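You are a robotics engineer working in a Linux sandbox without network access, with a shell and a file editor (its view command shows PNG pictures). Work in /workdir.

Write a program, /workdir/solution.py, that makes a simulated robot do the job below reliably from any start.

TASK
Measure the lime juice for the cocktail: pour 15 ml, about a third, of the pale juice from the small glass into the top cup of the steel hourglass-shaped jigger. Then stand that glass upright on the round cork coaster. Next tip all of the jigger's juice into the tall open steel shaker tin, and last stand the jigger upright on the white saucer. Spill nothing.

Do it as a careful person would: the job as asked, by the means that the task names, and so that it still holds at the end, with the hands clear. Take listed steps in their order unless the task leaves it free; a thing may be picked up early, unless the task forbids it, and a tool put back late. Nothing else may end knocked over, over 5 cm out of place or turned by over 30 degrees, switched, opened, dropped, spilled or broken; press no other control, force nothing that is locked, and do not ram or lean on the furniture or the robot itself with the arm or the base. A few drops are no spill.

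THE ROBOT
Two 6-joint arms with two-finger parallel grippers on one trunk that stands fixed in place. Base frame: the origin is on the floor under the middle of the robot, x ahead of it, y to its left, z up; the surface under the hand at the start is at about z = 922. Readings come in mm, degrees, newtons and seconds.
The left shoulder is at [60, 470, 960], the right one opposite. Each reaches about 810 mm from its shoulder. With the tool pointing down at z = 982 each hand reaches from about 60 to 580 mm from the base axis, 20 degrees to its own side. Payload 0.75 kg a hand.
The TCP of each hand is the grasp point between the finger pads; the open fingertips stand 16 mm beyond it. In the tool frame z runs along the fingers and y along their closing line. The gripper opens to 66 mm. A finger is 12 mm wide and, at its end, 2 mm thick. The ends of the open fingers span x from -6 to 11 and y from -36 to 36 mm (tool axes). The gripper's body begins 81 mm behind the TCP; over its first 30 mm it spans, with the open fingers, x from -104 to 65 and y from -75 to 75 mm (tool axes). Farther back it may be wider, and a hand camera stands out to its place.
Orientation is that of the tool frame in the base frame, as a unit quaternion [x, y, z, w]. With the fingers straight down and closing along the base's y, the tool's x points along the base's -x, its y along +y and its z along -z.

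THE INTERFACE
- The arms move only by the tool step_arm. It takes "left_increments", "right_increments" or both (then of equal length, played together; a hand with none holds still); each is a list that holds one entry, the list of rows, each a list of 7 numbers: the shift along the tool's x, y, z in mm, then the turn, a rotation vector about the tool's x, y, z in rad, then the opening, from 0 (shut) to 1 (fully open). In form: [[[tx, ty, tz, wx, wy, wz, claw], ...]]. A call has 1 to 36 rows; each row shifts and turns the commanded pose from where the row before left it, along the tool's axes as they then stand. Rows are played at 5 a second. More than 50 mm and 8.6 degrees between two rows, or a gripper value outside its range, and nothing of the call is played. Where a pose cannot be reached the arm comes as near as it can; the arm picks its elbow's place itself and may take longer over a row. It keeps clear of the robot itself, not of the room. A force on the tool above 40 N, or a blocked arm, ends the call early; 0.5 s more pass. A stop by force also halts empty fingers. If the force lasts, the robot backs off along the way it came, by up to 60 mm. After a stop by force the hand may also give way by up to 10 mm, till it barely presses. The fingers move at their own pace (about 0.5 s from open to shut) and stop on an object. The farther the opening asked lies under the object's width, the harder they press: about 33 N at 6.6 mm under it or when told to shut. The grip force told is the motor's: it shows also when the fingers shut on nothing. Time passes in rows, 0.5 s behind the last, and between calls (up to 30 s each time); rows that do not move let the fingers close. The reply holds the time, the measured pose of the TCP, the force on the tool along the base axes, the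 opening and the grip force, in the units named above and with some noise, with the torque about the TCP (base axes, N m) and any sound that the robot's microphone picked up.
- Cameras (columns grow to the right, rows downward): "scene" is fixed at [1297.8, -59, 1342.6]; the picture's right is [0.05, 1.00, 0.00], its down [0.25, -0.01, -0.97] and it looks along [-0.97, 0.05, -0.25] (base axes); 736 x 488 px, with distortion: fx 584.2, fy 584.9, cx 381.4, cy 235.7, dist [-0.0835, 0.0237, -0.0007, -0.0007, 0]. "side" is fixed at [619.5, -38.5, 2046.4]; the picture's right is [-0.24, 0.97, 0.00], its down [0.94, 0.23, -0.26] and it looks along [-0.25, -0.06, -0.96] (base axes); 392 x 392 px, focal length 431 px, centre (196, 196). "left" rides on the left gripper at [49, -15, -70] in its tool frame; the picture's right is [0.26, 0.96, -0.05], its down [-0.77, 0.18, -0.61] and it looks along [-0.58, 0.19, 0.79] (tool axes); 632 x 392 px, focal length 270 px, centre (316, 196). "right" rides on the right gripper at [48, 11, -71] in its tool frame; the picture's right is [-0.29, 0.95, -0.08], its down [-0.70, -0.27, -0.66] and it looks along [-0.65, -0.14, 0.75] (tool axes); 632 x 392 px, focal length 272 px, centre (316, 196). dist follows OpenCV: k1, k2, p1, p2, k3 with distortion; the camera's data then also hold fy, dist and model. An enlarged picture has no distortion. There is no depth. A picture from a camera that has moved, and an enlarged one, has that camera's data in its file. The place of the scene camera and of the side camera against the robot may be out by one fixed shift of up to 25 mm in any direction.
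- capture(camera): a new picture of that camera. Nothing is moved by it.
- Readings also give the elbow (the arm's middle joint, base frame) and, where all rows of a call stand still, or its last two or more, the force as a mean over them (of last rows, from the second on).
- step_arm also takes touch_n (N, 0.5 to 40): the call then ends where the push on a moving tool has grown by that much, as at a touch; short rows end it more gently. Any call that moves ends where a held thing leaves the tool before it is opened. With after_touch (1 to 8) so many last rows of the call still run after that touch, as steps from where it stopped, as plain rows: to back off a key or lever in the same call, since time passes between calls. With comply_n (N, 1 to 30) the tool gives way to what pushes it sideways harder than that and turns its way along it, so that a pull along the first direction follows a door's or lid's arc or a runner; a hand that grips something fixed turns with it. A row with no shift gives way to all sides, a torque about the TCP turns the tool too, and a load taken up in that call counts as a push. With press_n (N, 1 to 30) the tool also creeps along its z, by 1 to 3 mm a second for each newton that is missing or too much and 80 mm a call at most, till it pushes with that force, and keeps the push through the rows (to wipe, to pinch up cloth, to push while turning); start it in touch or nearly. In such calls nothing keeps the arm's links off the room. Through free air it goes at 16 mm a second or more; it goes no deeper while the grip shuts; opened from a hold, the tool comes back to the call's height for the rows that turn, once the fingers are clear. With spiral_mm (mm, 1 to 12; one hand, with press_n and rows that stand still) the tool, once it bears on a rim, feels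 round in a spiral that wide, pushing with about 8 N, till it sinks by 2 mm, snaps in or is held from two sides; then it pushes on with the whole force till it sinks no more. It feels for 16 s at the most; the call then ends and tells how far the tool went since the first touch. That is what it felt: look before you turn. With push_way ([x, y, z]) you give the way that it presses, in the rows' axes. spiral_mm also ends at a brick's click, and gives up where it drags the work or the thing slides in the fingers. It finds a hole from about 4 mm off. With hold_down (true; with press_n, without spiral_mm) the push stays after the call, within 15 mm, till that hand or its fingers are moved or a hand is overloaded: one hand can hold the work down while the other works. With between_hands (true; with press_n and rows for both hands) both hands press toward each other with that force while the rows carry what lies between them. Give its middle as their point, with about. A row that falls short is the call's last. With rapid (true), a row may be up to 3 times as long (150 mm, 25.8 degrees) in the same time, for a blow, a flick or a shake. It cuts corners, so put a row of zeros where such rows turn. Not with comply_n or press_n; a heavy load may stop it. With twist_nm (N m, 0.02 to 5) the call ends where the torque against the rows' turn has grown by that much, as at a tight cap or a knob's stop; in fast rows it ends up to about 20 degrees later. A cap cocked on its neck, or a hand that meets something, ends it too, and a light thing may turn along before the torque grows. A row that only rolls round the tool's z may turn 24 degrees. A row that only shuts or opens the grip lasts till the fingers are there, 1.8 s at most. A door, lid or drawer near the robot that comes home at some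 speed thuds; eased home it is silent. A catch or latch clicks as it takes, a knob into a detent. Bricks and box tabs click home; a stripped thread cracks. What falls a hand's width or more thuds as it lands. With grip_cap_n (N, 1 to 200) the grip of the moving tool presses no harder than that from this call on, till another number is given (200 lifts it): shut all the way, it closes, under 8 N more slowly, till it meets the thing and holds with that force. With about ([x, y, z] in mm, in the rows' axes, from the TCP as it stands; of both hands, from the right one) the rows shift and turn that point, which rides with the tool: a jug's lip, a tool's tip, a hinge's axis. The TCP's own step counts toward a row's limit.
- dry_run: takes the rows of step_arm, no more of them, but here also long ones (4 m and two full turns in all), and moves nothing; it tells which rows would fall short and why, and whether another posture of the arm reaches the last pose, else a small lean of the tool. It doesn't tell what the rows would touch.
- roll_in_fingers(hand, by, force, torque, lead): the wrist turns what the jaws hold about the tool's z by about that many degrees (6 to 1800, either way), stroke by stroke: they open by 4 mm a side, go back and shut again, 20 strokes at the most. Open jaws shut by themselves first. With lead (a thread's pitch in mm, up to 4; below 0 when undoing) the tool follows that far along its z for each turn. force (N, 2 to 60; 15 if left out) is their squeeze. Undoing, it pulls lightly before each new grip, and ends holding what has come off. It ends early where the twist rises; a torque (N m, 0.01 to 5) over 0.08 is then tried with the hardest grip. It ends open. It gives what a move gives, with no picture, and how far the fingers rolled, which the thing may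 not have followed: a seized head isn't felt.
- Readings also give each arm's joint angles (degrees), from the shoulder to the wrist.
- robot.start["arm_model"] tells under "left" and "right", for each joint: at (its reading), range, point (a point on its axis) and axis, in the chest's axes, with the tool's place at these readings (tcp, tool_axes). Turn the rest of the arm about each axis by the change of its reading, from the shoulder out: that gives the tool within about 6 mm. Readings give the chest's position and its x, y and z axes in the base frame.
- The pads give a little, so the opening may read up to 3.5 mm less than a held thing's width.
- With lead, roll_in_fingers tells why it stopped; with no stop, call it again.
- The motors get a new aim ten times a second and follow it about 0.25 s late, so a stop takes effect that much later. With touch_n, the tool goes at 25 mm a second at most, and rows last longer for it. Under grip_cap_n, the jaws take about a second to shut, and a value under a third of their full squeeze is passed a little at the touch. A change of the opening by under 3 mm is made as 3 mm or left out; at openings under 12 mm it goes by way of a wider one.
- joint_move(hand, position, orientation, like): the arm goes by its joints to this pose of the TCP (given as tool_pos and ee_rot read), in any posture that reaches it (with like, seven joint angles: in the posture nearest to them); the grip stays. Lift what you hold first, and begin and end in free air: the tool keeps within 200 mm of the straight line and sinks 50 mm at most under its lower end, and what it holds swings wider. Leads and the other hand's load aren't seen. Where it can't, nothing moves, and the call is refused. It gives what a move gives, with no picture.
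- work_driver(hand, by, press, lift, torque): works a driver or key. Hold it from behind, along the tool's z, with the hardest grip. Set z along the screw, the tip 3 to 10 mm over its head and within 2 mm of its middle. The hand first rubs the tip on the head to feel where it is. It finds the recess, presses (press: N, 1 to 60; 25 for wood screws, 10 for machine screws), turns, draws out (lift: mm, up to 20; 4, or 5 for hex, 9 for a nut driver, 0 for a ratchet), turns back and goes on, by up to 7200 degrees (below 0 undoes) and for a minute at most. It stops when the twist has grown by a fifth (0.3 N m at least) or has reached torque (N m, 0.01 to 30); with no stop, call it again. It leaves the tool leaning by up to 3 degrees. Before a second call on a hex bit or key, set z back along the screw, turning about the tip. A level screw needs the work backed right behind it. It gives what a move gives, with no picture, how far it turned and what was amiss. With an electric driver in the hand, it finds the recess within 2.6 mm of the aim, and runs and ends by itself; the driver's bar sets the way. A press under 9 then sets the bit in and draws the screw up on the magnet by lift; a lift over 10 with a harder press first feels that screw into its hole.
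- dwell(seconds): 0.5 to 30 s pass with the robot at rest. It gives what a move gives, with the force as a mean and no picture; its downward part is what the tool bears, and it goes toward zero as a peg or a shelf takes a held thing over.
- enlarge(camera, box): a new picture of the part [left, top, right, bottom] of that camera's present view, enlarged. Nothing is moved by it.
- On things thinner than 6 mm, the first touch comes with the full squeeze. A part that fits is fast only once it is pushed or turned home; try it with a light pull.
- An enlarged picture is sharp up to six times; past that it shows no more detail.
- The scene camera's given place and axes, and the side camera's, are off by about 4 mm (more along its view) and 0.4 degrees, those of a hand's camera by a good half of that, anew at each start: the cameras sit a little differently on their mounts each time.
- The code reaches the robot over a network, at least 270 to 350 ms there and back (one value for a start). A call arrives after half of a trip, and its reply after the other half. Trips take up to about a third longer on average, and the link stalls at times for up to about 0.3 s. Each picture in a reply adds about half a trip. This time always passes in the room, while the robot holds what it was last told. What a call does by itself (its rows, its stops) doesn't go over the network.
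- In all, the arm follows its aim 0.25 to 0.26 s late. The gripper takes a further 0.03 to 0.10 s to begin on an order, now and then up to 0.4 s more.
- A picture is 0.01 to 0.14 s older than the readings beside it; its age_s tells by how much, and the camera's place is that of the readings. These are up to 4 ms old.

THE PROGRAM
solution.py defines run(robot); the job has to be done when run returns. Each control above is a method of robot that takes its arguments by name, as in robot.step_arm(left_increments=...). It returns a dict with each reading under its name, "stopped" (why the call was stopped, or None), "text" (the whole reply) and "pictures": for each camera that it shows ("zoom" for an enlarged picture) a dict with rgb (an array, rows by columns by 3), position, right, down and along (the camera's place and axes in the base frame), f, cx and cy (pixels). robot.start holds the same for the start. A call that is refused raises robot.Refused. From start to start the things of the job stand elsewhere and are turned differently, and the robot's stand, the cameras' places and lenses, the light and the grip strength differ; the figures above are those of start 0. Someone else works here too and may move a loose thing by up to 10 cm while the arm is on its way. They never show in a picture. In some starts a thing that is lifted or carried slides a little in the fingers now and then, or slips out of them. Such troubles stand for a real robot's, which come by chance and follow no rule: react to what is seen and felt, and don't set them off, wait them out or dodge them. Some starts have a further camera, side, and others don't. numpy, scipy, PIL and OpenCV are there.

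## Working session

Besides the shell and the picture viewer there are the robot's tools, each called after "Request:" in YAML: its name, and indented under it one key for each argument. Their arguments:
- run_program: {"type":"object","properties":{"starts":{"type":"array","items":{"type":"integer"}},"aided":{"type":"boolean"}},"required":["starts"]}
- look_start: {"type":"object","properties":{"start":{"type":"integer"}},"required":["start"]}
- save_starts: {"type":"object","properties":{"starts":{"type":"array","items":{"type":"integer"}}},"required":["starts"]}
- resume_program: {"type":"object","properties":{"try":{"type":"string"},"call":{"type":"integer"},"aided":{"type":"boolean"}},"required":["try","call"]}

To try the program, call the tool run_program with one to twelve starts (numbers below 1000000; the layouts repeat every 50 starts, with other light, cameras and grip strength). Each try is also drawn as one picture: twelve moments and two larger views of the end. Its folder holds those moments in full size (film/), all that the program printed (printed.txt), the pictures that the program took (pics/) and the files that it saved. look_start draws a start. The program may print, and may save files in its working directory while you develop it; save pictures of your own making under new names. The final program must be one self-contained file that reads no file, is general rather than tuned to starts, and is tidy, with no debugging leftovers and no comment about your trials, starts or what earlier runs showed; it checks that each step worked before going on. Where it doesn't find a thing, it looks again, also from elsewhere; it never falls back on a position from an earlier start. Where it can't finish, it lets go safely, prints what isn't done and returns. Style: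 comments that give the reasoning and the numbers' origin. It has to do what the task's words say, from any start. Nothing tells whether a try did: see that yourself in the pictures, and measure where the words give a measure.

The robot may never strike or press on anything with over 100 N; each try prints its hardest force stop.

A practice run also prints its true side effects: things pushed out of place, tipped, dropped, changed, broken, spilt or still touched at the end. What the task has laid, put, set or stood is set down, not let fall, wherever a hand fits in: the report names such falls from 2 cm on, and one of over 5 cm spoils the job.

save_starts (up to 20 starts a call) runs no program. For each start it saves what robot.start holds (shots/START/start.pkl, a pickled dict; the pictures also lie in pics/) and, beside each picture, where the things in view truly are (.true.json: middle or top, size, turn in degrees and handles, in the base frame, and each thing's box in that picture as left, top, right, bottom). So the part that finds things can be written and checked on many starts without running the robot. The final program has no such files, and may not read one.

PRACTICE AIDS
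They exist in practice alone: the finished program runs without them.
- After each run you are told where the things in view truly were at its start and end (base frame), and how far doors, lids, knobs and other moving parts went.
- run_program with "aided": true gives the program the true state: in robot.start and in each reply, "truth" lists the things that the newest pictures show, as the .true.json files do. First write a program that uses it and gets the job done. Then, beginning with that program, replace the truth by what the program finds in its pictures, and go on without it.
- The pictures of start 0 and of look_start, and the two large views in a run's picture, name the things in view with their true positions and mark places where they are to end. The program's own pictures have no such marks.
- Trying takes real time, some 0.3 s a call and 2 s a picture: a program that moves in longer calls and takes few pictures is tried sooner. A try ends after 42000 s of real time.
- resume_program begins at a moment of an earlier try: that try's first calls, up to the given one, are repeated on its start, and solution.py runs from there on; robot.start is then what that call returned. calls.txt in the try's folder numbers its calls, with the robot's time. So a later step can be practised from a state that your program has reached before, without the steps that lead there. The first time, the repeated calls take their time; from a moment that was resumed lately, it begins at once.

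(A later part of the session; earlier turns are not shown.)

View /workdir/pics/m.jpg

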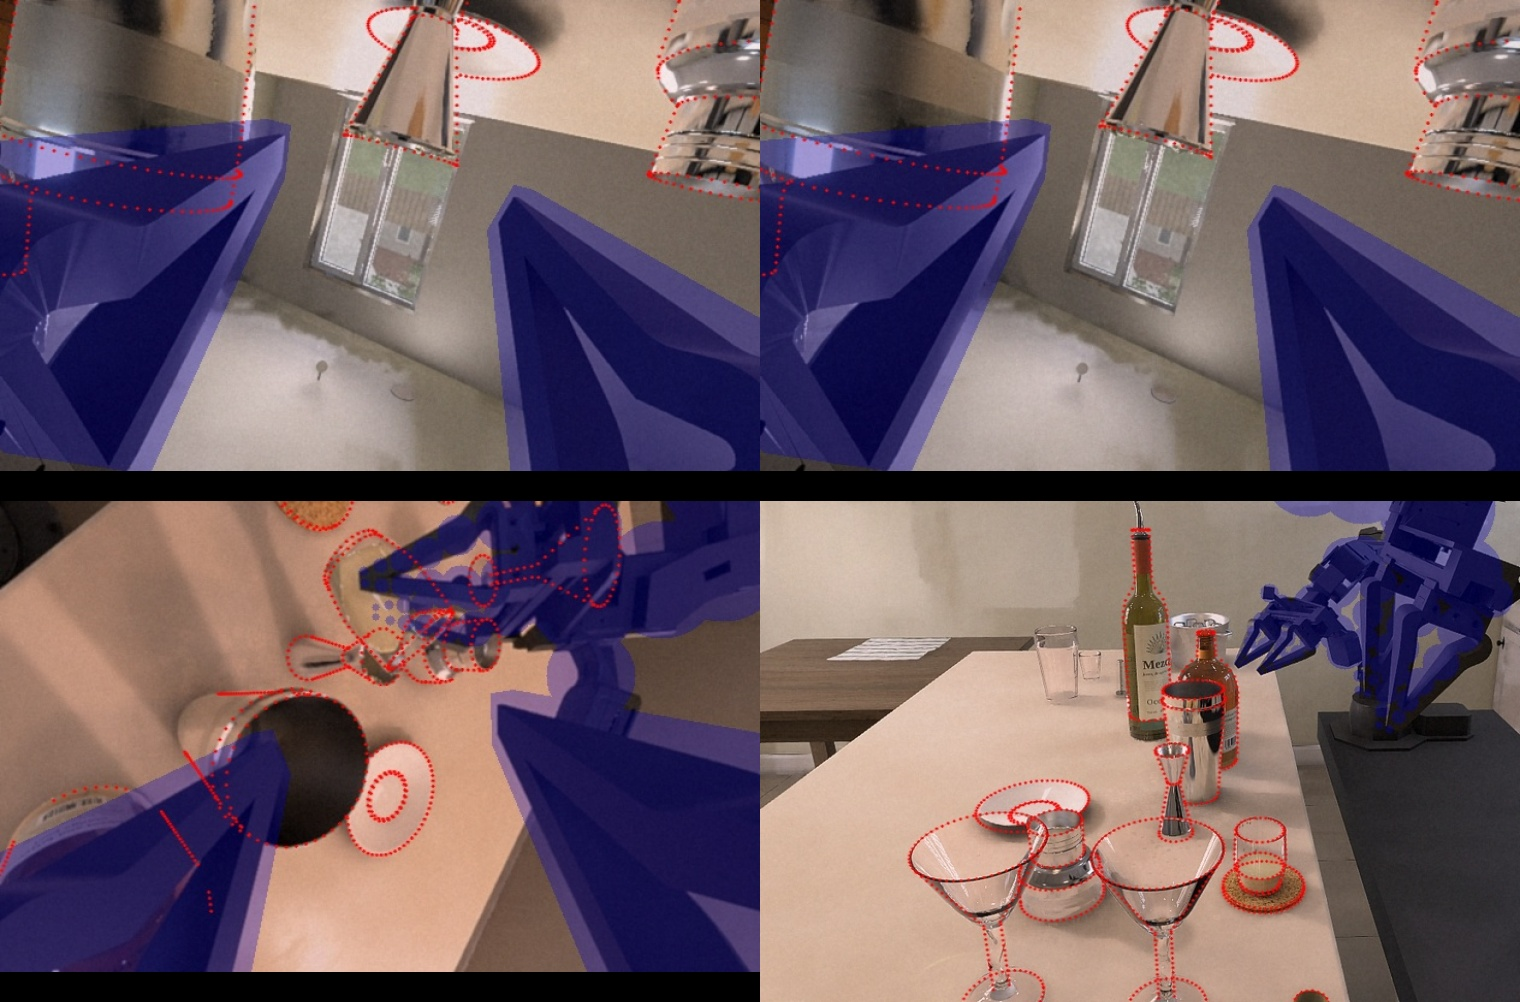

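```bash
cd /workdir && wc -l parts/*.py && cat parts/00_head.py parts/01_debug.py parts/10_geometry.py && cat ed.py build.py
```

```text
   20 parts/00_head.py
   50 parts/01_debug.py
  210 parts/10_geometry.py
  235 parts/20_vision.py
  122 parts/25_survey.py
  259 parts/30_arm.py
  279 parts/40_plan.py
   95 parts/42_juice.py
  211 parts/45_counter.py
  345 parts/60_job.py
 1826 total
"""Measure 15 ml of lime juice in the jigger and tip it into the shaker tin.

All things on the counter are turned shapes, so they are found by laying their outlines on the
edges in the pictures. The same fit corrects the cameras' places and the arms' joint readings.
One hand takes a vessel from the side and tips it by a roll of the wrist. The juice is dosed in a
short dash that is reckoned from its level in the glass, and the jigger is then read as a check.

Lengths are in mm, volumes in ml and angles in degrees, but rotation vectors are in rad.
"""
from collections import namedtuple
from contextlib import contextmanager, suppress
from copy import copy

import cv2
import numpy as np
from scipy.ndimage import distance_transform_edt
from scipy.optimize import least_squares
from scipy.sparse.csgraph import dijkstra
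from scipy.spatial.transform import Rotation

import pickle as _pk, time as _tm
np.set_printoptions(linewidth=250, suppress=True, precision=1)
_N = [0, 0]; _T0 = _tm.process_time()
def LOG(*a):
    _N[1] = __import__("resource").getrusage(0).ru_maxrss // 1024; open("rss.txt", "a").write(f"{_N[1]} {a[0]}\n")
    print(f"[{_tm.process_time()-_T0:.0f}]", *[f"{x:.2f}" if isinstance(x, (float, np.floating)) else x for x in a], file=open("log.txt", "a"))
def LOGMOVE(arm, n):
    r = arm.reply; s = arm.side
    snd = [l for l in r["text"].split("\n") if "sound" in l.lower() or "heard" in l.lower()]
    print(f"t{r['time']:.0f} {s[0]} n{n} tcp", arm.tool.p, "q", arm.readings.round(), "lag", (arm.readings - arm.command), "F", r[s + "_contact_force"], "w", r[s + "_width"], r[s + "_grip_force"], r["stopped"] or "", snd or "", file=open("moves.txt", "a"))
    if r["stopped"] or snd: LOG("STOP/SOUND", r["time"], r["stopped"], snd)
def DRAW(v, things, s=1):
    im = cv2.resize((v.rgb[..., ::-1] * (.7 + .3 * v.shown[..., None]) + [60, 0, 0] * (1 - v.shown[..., None])).astype(np.uint8), None, fx=s, fy=s, interpolation=cv2.INTER_CUBIC)
    for th in things:
        for u in v.project(v.trace(th, things)[0]):
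            if abs(u).max() < 5000: cv2.circle(im, tuple(int(k) for k in (((u + .5) * s - .5) * 16).round()), 12, (0, 0, 255), -1, cv2.LINE_AA, 4)
    return im
def SHOW(tag, v, things, **extra):
    _N[0] += 1; n = f"v{_N[0]:03d}_{tag}"
    cv2.imwrite(n + ".jpg", DRAW(v, things))
    _pk.dump(dict(png=cv2.imencode(".png", v.rgb)[1], f=v.f, cx=v.centre[0] + .5, cy=v.centre[1] + .5, p=v.camera.p, R=v.camera.R, shown=cv2.imencode(".png", v.shown)[1], things=[(t.kind, t.p, t.R, t.size) for t in things], **extra), open(n + ".pkl", "wb"))
    return n
def CHECKPOINT(c, tag):
    fr = lambda f: None if f is None else (f.p, f.R)
    st = dict(pics={k: dict(p, rgb=p["rgb"].shape) for k, p in c.pictures.items()}, things=[(t.kind, t.p, t.R, t.size, (t.level, t.ml)) for t in c.things], z=c.z, fixed={k: fr(v) for k, v in c.fixed.items()},
              arms={k: dict(errors=a.errors, sightings=[(s[0], fr(s[1]), *s[2:]) for s in a.sightings], lags=a.lags, senses=a.senses, command=a.command, opening=a.opening, mount=fr(a.mount), grip=fr(a.grip), load=a.load.kind if a.load else None) for k, a in c.arms.items()})
    _pk.dump(st, open(f"ck_{tag}.pkl", "wb")); LOG("CHECKPOINT", tag, c.robot.dwell(seconds=0.51)["time"])
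def RESTORE(robot, blob):
    import base64
    st, pics = _pk.loads(base64.b64decode(blob)); c = Counter.__new__(Counter); c.robot = robot
    c.pictures = {k: dict(p, rgb=np.zeros(p["rgb"], np.uint8)) for k, p in pics.items()}; c.z = st["z"]; c.things = []
    for k, p, R, s, l in st["things"]:
        t = Thing(k, p, R); t.size = s; t.level, t.ml = l; c.things.append(t)
    c.fixed = {k: Frame(*v) for k, v in st["fixed"].items()}; c.arms = {}
    robot.start["pictures"] = c.pictures
    for k, d in st["arms"].items():
        a = c.arms[k] = Arm(robot, k); a.__dict__.update(d)
        a.mount = Frame(*d["mount"]); a.grip = d["grip"] and Frame(*d["grip"]); a.load = d["load"] and c[d["load"]]
        a.sightings = [(s[0], Frame(*s[1]), *s[2:]) for s in d["sightings"]]
    return c

_NAMES = {'glass': 'lime juice glass', 'jigger': 'jigger', 'tin': 'shaker tin', 'saucer': 'salt saucer', 'coaster': 'coaster'}
def TRUTH(c, tag=""):
    if "truth" not in c.robot.start: return LOG("  ", tag)
    tr = c.robot.capture(camera="scene")["truth"]; d = {}
    for k, n in _NAMES.items():
        for t in [t for t in tr if t["name"] == n][:1]:
            d[k[:3]] = (c[k].axis_point(.5) - t["centre"]) if "centre" in t else (c[k].p + 6 * Z - t["top"])
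    m = np.median(list(d.values()), 0)
    LOG("  ", tag, *[f"TILT {t['tilt']} mine {c[k].tilt:.1f}" for k, n in _NAMES.items() for t in tr if t["name"] == n and c[k] not in c.standing], "mine-true", *[x for k, v in d.items() if length(v - m) > 1.8 for x in (k, v - m)])

# ---------------------------------------------------------------------------------------------
# Geometry
# ---------------------------------------------------------------------------------------------

AXES = X, Y, Z = np.eye(3)
ORIGIN = np.zeros(3)


def length(v):
    return np.linalg.norm(v, axis=-1)


def unit(v):
    return v / np.maximum(length(v), 1e-9)[..., None]


def turned(rotation_vector):
    v = np.asarray(rotation_vector, float)
    return Rotation.from_rotvec(v.reshape(-1, 3)).as_matrix().reshape(v.shape + (3,))


def about(axis, degrees):
    return turned(np.radians(degrees)[..., None] * axis)


def rotation_vector(matrix):
    return Rotation.from_matrix(matrix).as_rotvec()


def bearing(v):
    return np.degrees(np.arctan2(v[..., 1], v[..., 0]))


def wrapped(degrees):
    return (degrees + 180) % 360 - 180


def grid(*axes):
    return np.stack(np.meshgrid(*axes, indexing="ij"), -1).reshape(-1, len(axes)).astype(float)


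def ring(z, radius, weight, step):
    """Points, tangents and weights along a level circle round the z axis."""
    a = np.linspace(0, 2 * np.pi, max(12, int(2 * np.pi * radius / step)), endpoint=False)
    return (np.c_[radius * np.cos(a), radius * np.sin(a), z + 0 * a],
            np.c_[-np.sin(a), np.cos(a), 0 * a], weight + 0 * a)


class Frame:
    """A place p with axes R. Both may have leading dimensions, to hold many frames at once."""

    def __init__(self, p=ORIGIN, R=AXES):
        self.p, self.R = np.array(p, float), np.array(R, float)

    def __call__(self, points):
        return self.p + (self.R @ np.asarray(points, float)[..., None])[..., 0]

    def __matmul__(self, other):
        return Frame(self(other.p), self.R @ other.R)

    @property
    def tilt(self):
        return np.degrees(np.arccos(min(self.R[2, 2], 1)))

    def local(self, points):
        return (points - self.p) @ self.R

    def inverse(self):
        return Frame(-self.p @ self.R, self.R.T)

    def place(self, other):
        self.p, self.R = other.p, other.R

    def move(self, shift, turn, centre):
        self.p = centre + turned(turn) @ (self.p - centre) + shift
        self.R = turned(turn) @ self.R


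class Shape:
    """A turned shape.

    wall: (height, radius) of its outer side. rings: (height, radius, weight) of the circles that
    show as edges; inner: the same for those that its own wall doesn't hide.
    """
    ROOM = 100  # distances from the shape are tabled this far out

    def __init__(self, wall, rings, inner=(), clear=False, keep_out=None):
        self.z, self.r = np.array(wall, float).T
        self.rings, self.inner, self.clear = list(rings), list(inner), clear
        self.height, self.radius = self.z[-1], self.r.max()
        z, r = np.array(keep_out or wall, float).T
        rows = np.interp(np.arange(z[-1] + self.ROOM), z, r, right=-1)
        solid = np.arange(r.max() + self.ROOM) <= rows[:, None]
        self.distances = distance_transform_edt(~solid) - distance_transform_edt(solid)

    def distance(self, radius, z):
        rows, columns = self.distances.shape
        return self.distances[np.clip(z, 0, rows - 1).astype(int),
                              np.clip(radius, 0, columns - 1).astype(int)]

    def hides(self, points, eye, margin=-0.3):
        """Which of the points the shape hides from the eye."""
        ray = unit(eye - points)
        middle = ((Z * self.height / 2 - points) * ray).sum(1)
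        steps = middle[:, None] + np.linspace(-1, 1, 41) * np.hypot(self.height / 2, self.radius)
        under_rim = (self.height - 0.5 - points[:, 2]) / np.maximum(ray[:, 2], 1e-3)
        steps = np.maximum(np.c_[steps, under_rim], 3)
        x, y, z = np.moveaxis(points[:, None] + steps[..., None] * ray[:, None], -1, 0)
        inside = np.hypot(x, y) < np.interp(z, self.z, self.r + margin, -1, -1)
        return (inside & (steps < length(eye - points)[:, None])).any(1)

    def outline(self, eye, step):
        """The edges that are seen from the eye, each as points, tangents and weights."""
        parts = [ring(*r, step) for r in self.rings]
        z = np.arange(step / 2, self.height - 0.1, step)
        r = np.interp(z, self.z, self.r)
        slope = (np.interp(z + 0.1, self.z, self.r) - r) / 0.1
        # The wall turns out of sight where the angle from the eye's side has this cosine.
        cosine = (r + slope * (eye[2] - z)) / (length(eye[:2]) + 1e-6)
        z, r, slope, cosine = np.array([z, r, slope, cosine])[:, abs(cosine) < 0.97]
        for side in (1, -1):
            a = np.arctan2(eye[1], eye[0]) + side * np.arccos(cosine)
            out = np.c_[np.cos(a), np.sin(a), 0 * a]
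            parts.append((out * r[:, None] + Z * z[:, None], out * slope[:, None] + Z, 1 + 0 * z))
        points, tangents, weights = map(np.concatenate, zip(*parts))
        seen = ~self.hides(points, eye)
        inner = [ring(*r, step) for r in self.inner]
        return [(points[seen], tangents[seen], weights[seen])] + inner


# The shapes were measured in enlarged pictures. Each thing's size is fitted anew in the survey.
MEZCAL = [(0, 39), (4, 40), (200, 40), (225, 34), (250, 17), (265, 15), (350, 15)]
SHAPES = {
    "glass": Shape([(0, 22.2), (26, 28.7), (33, 29.4), (42, 29.3), (61, 28.4), (72.3, 27.5)],
                   [(1.5, 22.5, 1), (6, 23.6, 1)], [(72.1, 27, 1.5)], clear=True),
    "jigger": Shape([(0, 22.6), (73, 7.7), (77, 8.2), (121.6, 22)],
                    [(121.4, 21.9, 1.5), (77, 8.7, 1.5), (0.1, 22.6, 1)]),
    "tin": Shape([(0, 31), (4, 32.3), (20, 33.4), (138, 42.6), (166, 43)],
                 [(165.6, 43, 1.5), (150.5, 45.2, 0.7), (0.1, 31, 0.7)]),
    "saucer": Shape([(0, 35), (18.5, 75)], [(18.5, 75, 1)], [(6, 31, 0.6), (5.7, 34, 0.6)]),
    "coaster": Shape([(0, 48.5), (6, 48.5)], [(6, 48.3, 0.8), (0, 48.5, 0.8)]),
    "shaker lid": Shape([(0, 46.5), (33, 45.7), (42, 42), (55, 28.5), (95, 29)],
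                        [(95, 29, 1.5), (55.8, 28.5, 0.7), (37, 44.1, 0.7), (0, 46.5, 1)]),
    "martini glass": Shape([(0, 36), (3, 36), (10, 7), (85, 7), (165, 55)],
                           [(165, 54.5, 1.5)], [(2, 36, 0.7)], clear=True,
                           keep_out=[(0, 37), (8, 37), (15, 16), (90, 16), (165, 56)]),
    "liqueur bottle": Shape([(0, 44), (6, 46.5), (120, 49), (145, 44), (165, 30), (180, 14.5),
                             (218, 13)], [(218, 13, 1), (1, 45, 1)]),
    # Its pourer, 65 mm tall, may point any way.
    "mezcal bottle": Shape(MEZCAL, [(350, 15, 1), (1, 39.5, 1)],
                           keep_out=MEZCAL + [(380, 17), (416, 25)]),
    "bottle cap": Shape([(0, 15.7), (24, 15.7)], [(24, 15.2, 1.5), (0, 15.7, 1)]),
}
ON_COUNTER = list(SHAPES) + ["martini glass"]  # there are two of those
OF_THE_JOB = ("glass", "jigger", "tin", "saucer", "coaster")
# (height, radius) of the inner walls of the glass and of the jigger's top cup
HOLLOWS = {"glass": np.array([(4.5, 21.9), (26, 27.4), (34, 28.2), (61, 27.3), (72.3, 26.4)]).T,
           "jigger": np.array([(77, 7.4), (121.6, 21.4)]).T}
USUAL_LEVEL = 30.5  # some 50 ml, of which 15 are about a third, stand this high in the glass


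class Thing(Frame):
    """A thing of a known kind; its origin is the middle of its foot."""

    def __init__(self, kind, p, R=AXES):
        super().__init__(p, R)
        self.kind, self.shape, self.size = kind, SHAPES[kind], 1.0
        # Cork is too speckled for edges of brightness, but it is yellower than the counter.
        self.by_hue = kind == "coaster"
        # How high the juice stands, as its edge shows through the glass, and how much there is.
        self.level, self.ml = USUAL_LEVEL if kind == "glass" else None, None

    def axis_point(self, share):
        return self(Z * share * self.size * self.shape.height)

    def outline(self, eye, step):
        parts = self.shape.outline(self.local(eye) / self.size, step)
        if self.level:
            parts.append(ring(self.level, np.interp(self.level, *HOLLOWS[self.kind]), 1, step))
        points, tangents, weights = map(np.concatenate, zip(*parts))
        return self(points * self.size), tangents @ self.R.T, weights

    def hides(self, points, eye, margin=-0.3):
        ray, to_middle = unit(eye - points), self.axis_point(0.5) - points
        bound = np.hypot(self.shape.height / 2, self.shape.radius) + abs(margin)
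        hidden = length(np.cross(ray, to_middle)) < bound
        if hidden.any():
            hidden[hidden] = self.shape.hides(self.local(points[hidden]) / self.size,
                                              self.local(eye) / self.size, margin)
        return hidden

    def distance(self, points):
        """How far the points are from the thing as it stands upright."""
        x, y, z = np.moveaxis(points - self.p, -1, 0) / self.size
        return self.size * self.shape.distance(np.hypot(x, y), z)


class OpenFingers(Frame):
    """The edges of the open fingers that a hand camera sees against the room, in tool axes."""
    EDGES = np.array([[(8.1, 36.5, 15.3), (17.3, 55.1, -28.8)],
                      [(7.9, 33.2, 16.9), (-4.1, 33.2, 16.7)],
                      [(-2.7, 33.4, 14.5), (-25.7, 39.8, -49.3)]])
    by_hue = False

    def outline(self, eye, step):
        start, end = np.vstack([self.EDGES, self.EDGES * (1, -1, 1)]).swapaxes(0, 1)
        points = np.vstack([start + share * (end - start) for share in np.linspace(0.1, 0.9, 12)])
        return points, np.tile(unit(end - start), (12, 1)), np.ones(len(points))

def sub(f,a,b,n=1):
    f='/workdir/parts/'+f if '/' not in f else f
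    t=open(f).read(); assert t.count(a)==n,(f,a,t.count(a)); open(f,'w').write(t.replace(a,b))
def between(f,a,b,new):
    f='/workdir/parts/'+f; t=open(f).read(); i=t.index(a); j=t.index(b,i) if b else len(t); open(f,'w').write(t[:i]+new+t[j:])
"build.py [final] [extra files]: join the parts into solution.py"
import glob,sys,re
final='final' in sys.argv
fs=[f for f in sorted(glob.glob('/workdir/parts/*.py')) if not(final and 'debug' in f)]+[a for a in sys.argv[1:] if a.endswith('.py')]
t='\n\n\n'.join(open(f).read().strip('\n') for f in fs)+'\n'
if final: t=''.join(l for l in t.splitlines(True) if not l.rstrip().endswith('#D'))
compile(t,'solution.py','exec')
open('/workdir/solution.py','w').write(t); print(len(t.splitlines()),'lines')
```

```bash
cd /workdir && cat parts/30_arm.py
```

```text
# ---------------------------------------------------------------------------------------------
# The arms
# ---------------------------------------------------------------------------------------------

# From robot.start["arm_model"]. The upper arm is cranked: 300 mm up and 60 mm ahead.
UPPER_ARM, CRANK, FOREARM, HAND = 305.9, 11.31, 300.0, 199.7
FULL_OPENING = 66.0
# Reading less command for each joint while it turns down (first row) and up (second row), as
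# friction holds it back. Each long move updates these.
LAGS = np.array([[0.12, 1.7, 0.38, 0.25, 0.3, 0.2], [-0.15, -0.7, -0.35, -0.2, 0, -0.25]])
# How far the readings may be out: six joints in degrees, then the shoulder's place in mm.
ERROR_SIZES = np.array([1, 1.2, 1.2, 2, 2.5, 2, 12, 12, 12])
# Speeds in mm and degrees a second. At CARRYING, a stop within 0.2 s tilts the juice by 3 degrees.
TRAVELLING, CARRYING, CREEPING = (170, 36), (100, 25), (40, 12)


class Trouble(Exception):
    """A step did not work out; unseen is the thing that was not found, if that is why."""

    def __init__(self, text, unseen=None):
        super().__init__(text)
        self.unseen = unseen


class BadHold(Trouble):
    """The arm can't go on with the hold that it has."""


def links(shoulder, q):
    """Elbow, wrist and tool frame at the joint angles q."""
    waist, upper, lower, roll, bend, twist = np.moveaxis(q, -1, 0)
    elbow = shoulder + UPPER_ARM * (about(Z, waist) @ about(Y, upper + CRANK))[..., 2]
    axes = about(Z, waist) @ about(Y, upper + lower)
    wrist = elbow + FOREARM * axes[..., 2]
    axes = axes @ about(Z, roll) @ about(Y, bend) @ about(Z, twist)
    return elbow, wrist, Frame(wrist + HAND * axes[..., 2], axes)


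def joint_angles(shoulder, tool):
    """The inverse of links, with the elbow up. Beyond its reach the arm comes out straight."""
    x, y, z = np.moveaxis(tool(-HAND * Z) - shoulder, -1, 0)
    out, span = np.hypot(x, y), np.sqrt(x * x + y * y + z * z)
    cosine = (UPPER_ARM ** 2 + span ** 2 - FOREARM ** 2) / (2 * UPPER_ARM * span)
    upper = np.arctan2(out, z) - np.arccos(np.clip(cosine, -1, 1))
    lower = np.arctan2(out - UPPER_ARM * np.sin(upper), z - UPPER_ARM * np.cos(upper))
    waist, upper, lower = np.degrees([np.arctan2(y, x), upper, lower])
    hand = (about(Z, waist) @ about(Y, lower)).swapaxes(-1, -2) @ tool.R
    wrist = np.degrees([np.arctan2(hand[..., 1, 2], hand[..., 0, 2]),
                        np.arccos(np.clip(hand[..., 2, 2], -1, 1)),
                        np.arctan2(hand[..., 2, 1], -hand[..., 2, 0])])
    return np.stack([waist, upper - CRANK, lower - upper + CRANK, *wrist], -1)


def sag(q):
    """How far gravity draws the joints from their commands: only the shoulder gives much."""
    return np.array([0, 2 * np.sin(np.radians(q[1] + CRANK)), 0, 0, 0, 0])


def hand_balls(opening, camera_y):
    """Balls (x, y, z, radius) that cover the hand, in tool axes. The fingers come first."""
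    w = opening / 2
    finger = [(x, w + y, z, r) for xs, y, z, r in [((-1, 6), 1.5, 14, 3), ((-4, 7), 4, 4, 4.5),
                                                   ((-7, 7), 7, -8, 7), ((-9, 8), 10, -22, 9),
                                                   ((-13, 13), 14, -38, 11), ((-14, 14), 17, -60, 14)]
              for x in xs]
    body = [(0, y, -90, 20) for y in (-60, -30, 0, 30, 60)]  # the fingers' rail
    body += [(52, camera_y, -80, 14), (30, camera_y, -88, 10), (-12, 0, -120, 36),
             (-62, 0, -120, 28), (-94, 0, -113, 28), (-8, 0, -165, 36)]
    return np.vstack([finger, np.multiply(finger, (1, -1, 1, 1)), body])


FINGER_BALLS, HAND_BALLS = 24, 36
# How far behind the wrist, how far aside, and radius: its motors, then a flat plate.
FOREARM_BALLS = np.array([(0, 0, 38), (45, 0, 36), (90, 0, 34), (130, 0, 34)]
                         + [(back, aside, 21) for back in range(165, 310, 35) for aside in (-21, 21)])


class Arm:
    """One arm. Its methods take and give true joint angles: the readings with errors removed."""

    def __init__(self, robot, side):
        self.robot, self.side, self.reply = robot, side, robot.start
        self.stated_shoulder = np.array([60, 470 if side == "left" else -470, 960.0])
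        self.errors, self.sightings = np.zeros(9), []
        self.lags, self.senses = LAGS.copy(), np.zeros(6, int)
        self.command = self.readings - (0, 0.46, 0, 0, 0, 0)  # the shoulder's sag at rest
        self.opening = FULL_OPENING
        self.mount = self.stated_tool(self.readings).inverse() @ stated_camera(
            robot.start["pictures"][side])
        self.load = self.grip = None  # the thing that is held, and its frame in tool axes

    @property
    def readings(self):
        """Joint angles from the tool's pose, which is read more finely than they are."""
        axes = Rotation.from_quat(self.reply[self.side + "_ee_rot"]).as_matrix()
        return joint_angles(self.stated_shoulder, Frame(self.reply[self.side + "_tool_pos"], axes))

    @property
    def width(self):
        return self.reply[self.side + "_width"]

    @property
    def joints(self):
        return self.readings + self.errors[:6]

    @property
    def shoulder(self):
        return self.stated_shoulder + self.errors[6:]

    @property
    def tool(self):
        return links(self.shoulder, self.joints)[2]

    def stated_tool(self, q):
        return links(self.stated_shoulder, q)[2]

    def solve(self, tool):
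        return joint_angles(self.shoulder, tool)

    def balls(self, q, opening):
        """Centres and radii of balls that cover the hand, the forearm and the elbow."""
        elbow, wrist, tool = links(self.shoulder, q[..., None, :])
        hand = hand_balls(opening, self.mount.p[1])
        back, aside, radii = FOREARM_BALLS.T[..., None]
        forearm = wrist + back * unit(elbow - wrist) + aside * about(Z, q[..., :1])[..., 1]
        return np.concatenate([tool(hand[:, :3]), forearm], -2), np.r_[hand[:, 3], radii[:, 0]]

    def calibrate(self, readings, camera, depth):
        """Learn the errors from where the hand camera was seen to be, by things at that depth.

        They change a little with the posture (2 mm, 0.4 degrees), so the last sighting leads.
        """
        self.sightings.append((readings, camera, depth * Z))

        def misfit(sizes):
            errors, parts = sizes * ERROR_SIZES, [sizes]
            for q, seen, point in self.sightings:
                told = links(self.stated_shoulder + errors[6:], q + errors[:6])[2] @ self.mount
                parts.append(np.r_[(told(point) - seen(point)) / 2,
                                   np.degrees(rotation_vector(told.R @ seen.R.T)) / 0.4])
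            parts[-1] *= (8, 8, 8, 3, 3, 3)
            return np.concatenate(parts)

        self.errors = least_squares(misfit, self.errors / ERROR_SIZES).x * ERROR_SIZES
        LOG("  errors", self.errors, "last misfit", misfit(self.errors / ERROR_SIZES)[-6:] / (4, 4, 4, 7.5, 7.5, 7.5))  #D

    def command_for(self, q, senses=None):
        """The command that brings the joints to q as they turn in these senses, or rests there."""
        lags = self.lags.mean(0) if senses is None else self.lags[senses, range(6)]
        return q - self.errors[:6] - sag(q) - lags

    def resting(self, rows):
        """Commands to stay put. A shoulder that is left straining may later slip by 5 mm."""
        commands = np.tile(self.command, (rows, 1))
        commands[:, 1] = self.command_for(self.joints)[1]
        return commands

    def play(self, commands):
        """Send joint commands, one for each row of step_arm."""
        tools = self.stated_tool(np.vstack([self.command, commands]))
        back = tools.R[:-1].swapaxes(1, 2)
        rows = np.c_[Frame(ORIGIN, back)(np.diff(tools.p, axis=0)),
                     rotation_vector(back @ tools.R[1:]),
                     np.full(len(back), self.opening / FULL_OPENING)]
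        self.reply = self.robot.step_arm(**{self.side + "_increments": [rows.round(6).tolist()]})
        stopped = self.reply["stopped"]
        self.command = self.command_for(self.joints) if stopped else commands[-1]
        self.carry_along()
        LOGMOVE(self, len(rows))  #D
        if stopped:
            raise Trouble(f"the {self.side} arm was stopped: {stopped}")

    def carry_along(self):
        if self.load:
            self.load.place(self.tool @ self.grip)

    def set_opening(self, opening):
        self.opening = opening
        self.play(self.resting(4))  # the fingers need up to 1 s

    def roll(self, twists):
        """Turn only the last joint, to one angle for each row. Friction holds the others still."""
        senses = (np.diff(np.r_[self.joints[5], twists]) > 0).astype(int)
        commands = self.resting(1 + len(twists))
        commands[1:, 5] = twists - self.errors[5] - LAGS[senses, 5]
        # A row that does nothing else may roll by 24 degrees.
        self.play(np.vstack([np.linspace(a, b, int(abs(b[5] - a[5]) / 23) + 2)[1:]
                             for a, b in zip([self.command, *commands], commands)]))
        self.senses[5] = senses[-1]

    def lead(self, path, learn_from=2):
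        """Play the joint path row by row, each joint's command ahead of it by its lag.

        Lags are learnt from turns of so many degrees: in a short one a joint may stick.
        """
        commands, last = [], self.joints
        telling = abs(path[-1] - last) > learn_from
        for q in path:
            turning = abs(q - last) > 0.08  # readings come in tenths of a degree
            self.senses = np.where(turning, q > last, self.senses)
            last = np.where(turning, q, last)
            commands.append(self.command_for(q, self.senses))
        self.play(np.array(commands + commands[-1:]))
        self.lags[self.senses, range(6)] += 0.6 * telling * (self.joints - path[-1])
        self.lags = np.clip(self.lags, LAGS - 1.5, LAGS + 1.5)  # more than that is no friction

    def follow(self, path, speed):
        """Go along the joint path, starting and ending gently."""
        path = np.vstack([self.joints, path])
        tools = self.stated_tool(path)
        turns = np.degrees(length(rotation_vector(tools.R[1:] @ tools.R[:-1].swapaxes(1, 2))))
        seconds = np.max([length(np.diff(tools.p, axis=0)) / speed[0], turns / speed[1],
                          abs(np.diff(path, axis=0)).max(1) / (1.5 * speed[1])], 0)
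        rows = np.r_[0, np.cumsum(5 * seconds + 1e-6)]
        calls = int(rows[-1] / 31) + 1
        share = rows[-1] / calls
        count = int(share) + 4
        pace = np.minimum(np.minimum(np.arange(count), np.arange(count)[::-1]) + 0.5, 3)
        for call in range(calls):
            at = share * (call + np.cumsum(pace) / pace.sum())
            self.lead(np.transpose([np.interp(at, rows, angles) for angles in path.T]))

    def settle(self, q, within):
        """Close in on the joint angles till the TCP is within so many mm of its aim."""
        lags = self.lags.copy()
        for _ in range(7):
            miss = length(self.tool.p - links(self.shoulder, q)[2].p)
            if miss < within:
                break
            self.lead(np.linspace(self.joints, q, int(miss / 6) + 4)[1:], learn_from=0)
        self.lags = lags

    def line(self, goal, speed=CREEPING, within=None):
        """Move the tool straight to a frame."""
        start, shares = self.tool, np.linspace(0, 1, 12)[1:, None]
        path = self.solve(Frame(start.p + shares * (goal.p - start.p),
                                turned(shares * rotation_vector(goal.R @ start.R.T)) @ start.R))
        self.follow(path, speed)
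        if within:
            self.settle(path[-1], within)

    def lower(self):
        """Let the load down till it stands, and stop pressing.

        Friction drowns the force, but the arm is soft (0.5 N a mm): it is enough to ask for 4 mm
        at a time, and to notice that three such steps together have not brought it down.
        """
        start, heights = self.tool, []
        down = self.solve(Frame(start.p - 10 * Z, start.R)) - self.joints
        senses = np.where(abs(down) > 0.2, down > 0, self.senses)
        for depth in range(4, 41, 4):
            q = self.solve(Frame(start.p - depth * Z, start.R))
            self.play(np.linspace(self.command, self.command_for(q, senses), 3)[1:])
            heights.append(self.tool.p[2])
            if len(heights) > 3 and heights[-4] - heights[-1] < 3:
                break
        LOG("lower", np.array(heights) - start.p[2])  #D
        self.play(np.linspace(self.command, self.command_for(self.joints), 3))
```

```bash
cd /workdir && cat parts/60_job.py | head -420
```

```text
# ---------------------------------------------------------------------------------------------
# The job
# ---------------------------------------------------------------------------------------------

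ATTEMPTS = 8  # at each of the two vessels
MOST_SLIDE = 16  # a vessel that has slid farther in the fingers is set down and taken anew
HEADROOM = 13  # a vessel is leant and righted this much higher than it pours: a moving arm strays


class Job:
    def __init__(self, robot):
        self.robot, self.counter = robot, Counter(robot)
        self.poured = self.unread = 0.0  # the ml seen in the jigger, and those meant to run since
        self.stirred = self.emptied = False  # whether the juice has been moved, and is in the tin
        # By how much the glass has proved steeper than it was seen to be, and how it was held then.
        self.tilt_error, self.last_grip = 0.0, None
        self.reaching = None  # the arm whose open fingers are round a vessel, and its slope out
        self.hold = self.origin = None  # how and from where the last vessel was taken
        self.setbacks = 0  # with the present vessel

    def travel(self, arm, q):
        """Take an empty hand to a posture, round whatever is in the way."""
        if abs(q - arm.joints).max() > 3:
            path = Planner(self.counter, arm).route(arm.joints, q, lambda joints: joints,
                                                    (-40, -40, -40, -60, -40, -60),
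                                                    (40, 10, 30, 60, 40, 60))
            arm.follow(path, TRAVELLING)

    def carry(self, arm, frame):
        """Take the held vessel to a frame, upright all the way."""
        planner, heading = Planner(self.counter, arm), bearing(arm.load.R[:, 0])
        goal = np.r_[frame.p, heading + wrapped(bearing(frame.R[:, 0]) - heading)]
        arm.follow(planner.route(np.r_[arm.load.p, heading], goal,
                                 lambda places: planner.holding(upright(places)),
                                 (-150, -150, 0, -50), (150, 150, 250, 50)), CARRYING)

    def go_and_see(self, arm, postures):
        """Take the easiest of the postures to look from, and after each setback another."""
        self.travel(arm, postures[min(4 * self.setbacks, len(postures) - 1)])

    def look_over(self, arm, thing):
        """Look down at a thing from a safe height."""
        self.go_and_see(arm, Planner(self.counter, arm).viewpoints(
            thing.axis_point(0.5), (300, 380, 480), (55, 45, 65, 35)))
        self.counter.look([arm], thing)
        self.travel(arm, REST)

    def confirm(self, arms, thing, within, close=False):
        """Make sure that the thing is in sight and within so many mm of where it was."""
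        was = thing.p
        views = self.counter.look(arms, thing, close)
        if not self.counter.shows(views, thing):
            raise Trouble(f"the {thing.kind} is not to be seen", thing)
        if length(thing.p - was) > within:
            raise Trouble(f"the {thing.kind} is not where it was")
        return views

    def take(self, arm, vessel, hold):
        """Close in on the vessel by sight, grip it and lift it."""
        planner = Planner(self.counter, arm, vessel, hold)
        strain, heading, slope = planner.best_stand(vessel.p)
        if strain > IMPOSSIBLE:
            raise Trouble(f"the {arm.side} hand has no room at the {vessel.kind}")

        def short_by(mm):
            return backed(Frame(vessel.p, about(Z, heading)) @ planner.grip.inverse(), mm, slope)

        self.travel(arm, arm.solve(short_by(STAND_OFF)))
        self.confirm([arm], vessel, 15)
        # The open fingers clear the glass by 4 mm a side, so look again just short of it.
        self.reaching = arm, slope
        arm.line(short_by(48), within=2.5)
        views = self.confirm([arm], vessel, 10)
        if not self.stirred:  # once moved, the juice shows some 3 mm higher
            read_level(views, vessel, self.counter.things)
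            vessel.ml, self.stirred = volume_at(vessel.level), True
        arm.line(short_by(40), within=2.5)
        arm.line(short_by(hold.width / 25), within=1.5)  # the fingers draw a wide vessel in a bit
        arm.set_opening(hold.width + 3)  # a short last stroke doesn't jolt it
        arm.set_opening(0)
        LOG("width", arm.width, hold.width * vessel.size, "slope", slope)  #D
        if abs(arm.width - hold.width * vessel.size) > 5:
            raise Trouble(f"the fingers have missed the {vessel.kind}")
        arm.load, arm.grip, self.reaching = vessel, planner.grip, None
        self.hold, self.origin, self.tilt_error, self.last_grip = hold, vessel.p, 0.0, None
        vessel.level = None  # in the hand it sways
        arm.line(lifted(arm.tool), within=8)
        self.confirm([arm], vessel, 60)
        self.check_hold(arm)

    def check_hold(self, arm):
        if length(arm.grip(self.hold.height * Z)) > MOST_SLIDE:
            raise BadHold(f"the {arm.load.kind} has slid in the fingers")

    def put(self, arm, base=None, foot=None):
        """Stand the held vessel on the base, or else on the counter with its foot there."""
        vessel = arm.load

        def seat():
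            return base.p + SEAT * Z if base else foot

        strain, heading, slope = Planner(self.counter, arm).best_stand(seat(), base)
        LOG("put", strain, heading, slope)  #D
        if strain > IMPOSSIBLE:
            raise BadHold(f"the {arm.side} hand has no room to set the {vessel.kind} down")

        def seated():
            return Frame(seat(), about(Z, heading)) @ arm.grip.inverse()

        self.carry(arm, lifted(seated()) @ arm.grip)
        for height, within in ((12, 15), (6, 10)):
            self.confirm([arm], base or vessel, within)
            arm.line(raised(seated(), height), within=2)
        arm.lower()
        LOG("lowered", vessel.p - seat(), vessel.tilt); TRUTH(self.counter)  #D
        if vessel.p[2] > seat()[2] + 7:
            raise Trouble(f"the {vessel.kind} has come to rest too high")
        vessel.place(Frame((*vessel.p[:2], seat()[2])))
        arm.load, self.reaching = None, (arm, slope)
        self.withdraw()
        views = self.confirm([arm], vessel, 15)
        if vessel.kind == "glass":
            read_level(views, vessel, self.counter.things)

    def put_aside(self, arm):
        """Stand the held vessel on the counter, at a spot that is near and easy."""
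        planner = Planner(self.counter, arm)

        def cost(spot):
            return planner.best_stand(spot)[0] + length(spot - arm.load.p) / 25

        self.put(arm, foot=min(free_spots(self.counter, arm.load, self.origin), key=cost))

    def withdraw(self):
        """Open the fingers that are round a vessel and draw them back."""
        if self.reaching:
            (arm, slope), self.reaching = self.reaching, None
            arm.set_opening(FULL_OPENING)
            arm.line(backed(raised(arm.tool, 4), STAND_OFF, slope))

    def post_watcher(self, arm, target, path):
        """Bring the other hand's camera to where it sees the target's mouth past the arm's path."""
        watcher = self.counter.other(arm)
        planner = Planner(self.counter, watcher)
        centres, radii = arm.balls(path[[0, 4, -1]], arm.width)
        planner.other += list(zip(centres[1:].reshape(-1, 3), np.tile(radii, 2)))[1::2]
        load = (links(arm.shoulder, path[0])[2] @ arm.grip)(np.outer((20, 55), Z))
        blockers = np.vstack([centres[0], load]), np.r_[radii, 30, 30]
        self.go_and_see(watcher, planner.viewpoints(
            target.axis_point(0.95), (180, 230, 290, 360, 450), (50, 42, 58, 66, 34, 26), blockers))
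        return watcher

    def bring_to(self, arm, target):
        """Carry the held vessel to the target's side. Gives the pour's path, ever up to date."""
        strain, way = Planner(self.counter, arm).best_pour(target)
        LOG("pour", strain, way)  #D
        if strain > IMPOSSIBLE:
            raise BadHold(f"the {arm.side} hand has no room over the {target.kind}")

        def path(higher=0):
            planner = Planner(self.counter, arm)
            paths, _ = planner.pour_paths(target, way + [[0, 0, 0, higher]])
            if planner.rate(paths, True, target)[0] > IMPOSSIBLE:
                raise Trouble(f"the way over the {target.kind} is no longer free")
            return paths[0]

        self.carry(arm, links(arm.shoulder, path(HEADROOM)[0])[2] @ arm.grip)
        return path

    @contextmanager
    def poised(self, arms, target, path):
        """Poise the lip of the first arm's vessel over the target by sight; right it afterward."""
        self.check_hold(arms[0])
        arm, approach = arms[0], path(HEADROOM)[:5]
        try:
            arm.follow(approach, CREEPING)
            self.confirm(arms, target, 10, close=True)
            for _ in range(4):
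                arm.settle(path()[4], 1.5)
                self.confirm(arms, target, 10, close=True)
                off = arm.tool.p - links(arm.shoulder, path()[4])[2].p
                LOG("poised off", off)  #D
                if length(off) < target.shape.radius / 8:
                    break
            if length(off) > target.shape.radius / 3:
                raise Trouble(f"the {arm.load.kind} won't keep still over the {target.kind}")
            CHECKPOINT(self.counter, arm.load.kind + ("2" if arm.load.ml and self.poured else ""))  #D
            yield
        finally:
            arm.follow(approach[4:], CREEPING)
            arm.follow(approach[3::-1], CARRYING)

    def tip(self, arm, tilts):
        """Roll the held vessel through these tilts, one for each row."""
        arm.roll(arm.joints[5] + roll_for(arm.tool, arm.grip, np.asarray(tilts)))

    def dose(self, arm, wanted):
        """Let that many ml run from the poised glass."""
        glass = arm.load
        if self.last_grip:  # a swing that shows only now may have been there, and made up for
            self.tilt_error += np.clip((arm.tool @ self.last_grip).tilt - glass.tilt, 0, 3)
        self.unread, self.last_grip = wanted, arm.grip
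        LOG("dose", wanted, "of", glass.ml, "from", glass.tilt, "err", self.tilt_error)  #D
        self.tip(arm, dose_tilts(glass.ml, wanted) - self.tilt_error)

    def measure(self, arm, jigger):
        """Pour most of the measure, read the jigger, and top it up: too much can't be undone."""
        glass, path = arm.load, self.bring_to(arm, jigger)
        arms = [arm, self.post_watcher(arm, jigger, path())]
        self.confirm(arms, jigger, 15)
        for _ in range(5):
            if not self.unread:
                with self.poised(arms, jigger, path):
                    self.dose(arm, (MEASURE if self.poured else FIRST_POUR) - self.poured)
            ran = max(self.read(arms, jigger) - self.poured, self.unread / 4)
            self.tilt_error += (ran - self.unread) / ML_PER_DEGREE
            self.poured, self.unread, glass.ml = self.poured + ran, 0, glass.ml - ran
            LOG("POURED", self.poured)  #D
            SHOW("wet", self.counter.view("scene", [(jigger.axis_point(.1), 130)]), [])  #D
            if self.poured > MEASURE - SHORTFALL:
                return
        raise Trouble("the jigger doesn't fill")

    def read(self, arms, jigger):
        """The ml in the jigger, from close views by the scene camera and the watching hand."""
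        self.confirm(arms, jigger, 100)
        views = [self.counter.view(name, [(jigger.axis_point(0.85), 45)])
                 for name in ("scene", arms[1].side)]
        views = [view for view in views if view]
        for view in views:
            view.camera = copy(view.camera)
            fit([view], [jigger], shifts_of([view.camera], 2), self.counter.things, (5, 3, 2, 1))
            SHOW("read", view, self.counter.things)  #D
        return read_jigger(views, jigger, self.counter.things)

    def empty(self, arm, tin):
        """Tip the jigger past level: briskly, so that nothing creeps back along its side."""
        jigger, path = arm.load, self.bring_to(arm, tin)
        self.confirm([arm], tin, 15)
        with self.poised([arm], tin, path):
            self.tip(arm, np.linspace(jigger.tilt, pour_of(jigger).last, 8)[1:])
            self.robot.dwell(seconds=2)
            self.confirm([arm], jigger, 15, close=True)
            SHOW("empty", self.counter.view("scene", [(jigger.axis_point(.8), 70)]), self.counter.things)  #D
            self.emptied = jigger.tilt > 95
        if not self.emptied:
            raise Trouble("the jigger has not been tipped far enough")

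    def recover(self, trouble):
        """Get the hands clear after a trouble, and look from elsewhere for what wasn't seen."""
        counter = self.counter
        for arm in counter.arms.values():
            if arm.load:
                arm.set_opening(0)
                if arm.width < 10:  # it has slipped out
                    arm.load.place(Frame((*arm.load.axis_point(0.5)[:2], counter.z)))
                    arm.load, self.reaching = None, (arm, 0)
                elif arm.load.p[2] < counter.z + 25:
                    arm.line(lifted(arm.tool))
        self.withdraw()
        holding = [arm for arm in counter.arms.values() if arm.load]
        free = [arm for arm in counter.arms.values() if not arm.load]
        counter.look(holding)
        for arm in free:
            self.travel(arm, REST)
        if holding and isinstance(trouble, BadHold):
            self.put_aside(holding[0])
        if getattr(trouble, "unseen", None):
            self.look_over(free[self.setbacks % len(free)], trouble.unseen)

    def stands_on(self, vessel, base):
        return vessel in self.counter.standing and length(vessel.p - base.p) < 20

    def serve(self, vessel, target, base):
        """Pour from the vessel into the target unless that is done, then stand it on the base."""
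        counter, leg, trouble, self.setbacks = self.counter, None, None, 0
        pour = self.measure if vessel.kind == "glass" else self.empty

        def due():
            return self.poured <= MEASURE - SHORTFALL if pour == self.measure else not self.emptied

        while trouble or due() or not self.stands_on(vessel, base):
            try:
                if trouble:
                    self.recover(trouble)
                    trouble = None
                elif vessel in counter.standing:
                    for arm in counter.arms.values():
                        self.travel(arm, REST)
                    counter.look()
                    leg = next_leg(counter, vessel, target if due() else None, base)
                    self.take(leg.arm, vessel, leg.hold)
                elif leg.pours and due():
                    pour(leg.arm, target)
                else:
                    self.travel(counter.other(leg.arm), REST)
                    self.put(leg.arm, base if leg.foot is None else None, leg.foot)
            except (Trouble, self.robot.Refused) as error:
                trouble, self.setbacks = error, self.setbacks + 1
                LOG("TROUBLE", trouble)  #D
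                if self.setbacks == ATTEMPTS:
                    raise
                print(f"Trying again: {trouble}.")

    def work(self):
        counter = self.counter
        counter.survey()
        glass, jigger, tin, saucer, coaster = (counter[kind] for kind in OF_THE_JOB)
        self.look_over(counter.arms["right"], jigger)  # its reach can be planned once it has seen
        for _ in range(2):  # the second time only if something has been disturbed meanwhile
            self.serve(glass, jigger, coaster)
            self.serve(jigger, tin, saucer)
            for arm in counter.arms.values():
                self.travel(arm, REST)
            counter.look()

    def let_go(self):
        """Stand down what is still held and draw the hands back, as far as that can be done."""
        for arm in self.counter.arms.values():
            with suppress(Trouble, self.robot.Refused):
                self.withdraw()
                if arm.load:
                    self.put_aside(arm)
                self.travel(arm, REST)

    def undone(self):
        """The steps that are not done."""
        found = {thing.kind: thing for thing in self.counter.things}
        glass, jigger, _, saucer, coaster = map(found.get, OF_THE_JOB)
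        steps = {f"measure 15 ml (the jigger got {self.poured:.0f})": abs(self.poured - MEASURE) < 3,
                 "stand the glass on the coaster": coaster and self.stands_on(glass, coaster),
                 "tip the jigger into the tin": self.emptied,
                 "stand the jigger on the saucer": saucer and self.stands_on(jigger, saucer)}
        return [step for step, done in steps.items() if not done]


def run(robot):
    job = Job(robot)
    try:
        job.work()
    except (Trouble, robot.Refused) as trouble:
        print(f"Giving up: {trouble}.")
        job.let_go()
    undone = job.undone()
    print(f"Not done: {'; '.join(undone)}." if undone else f"Done, with {job.poured:.1f} ml.")
```

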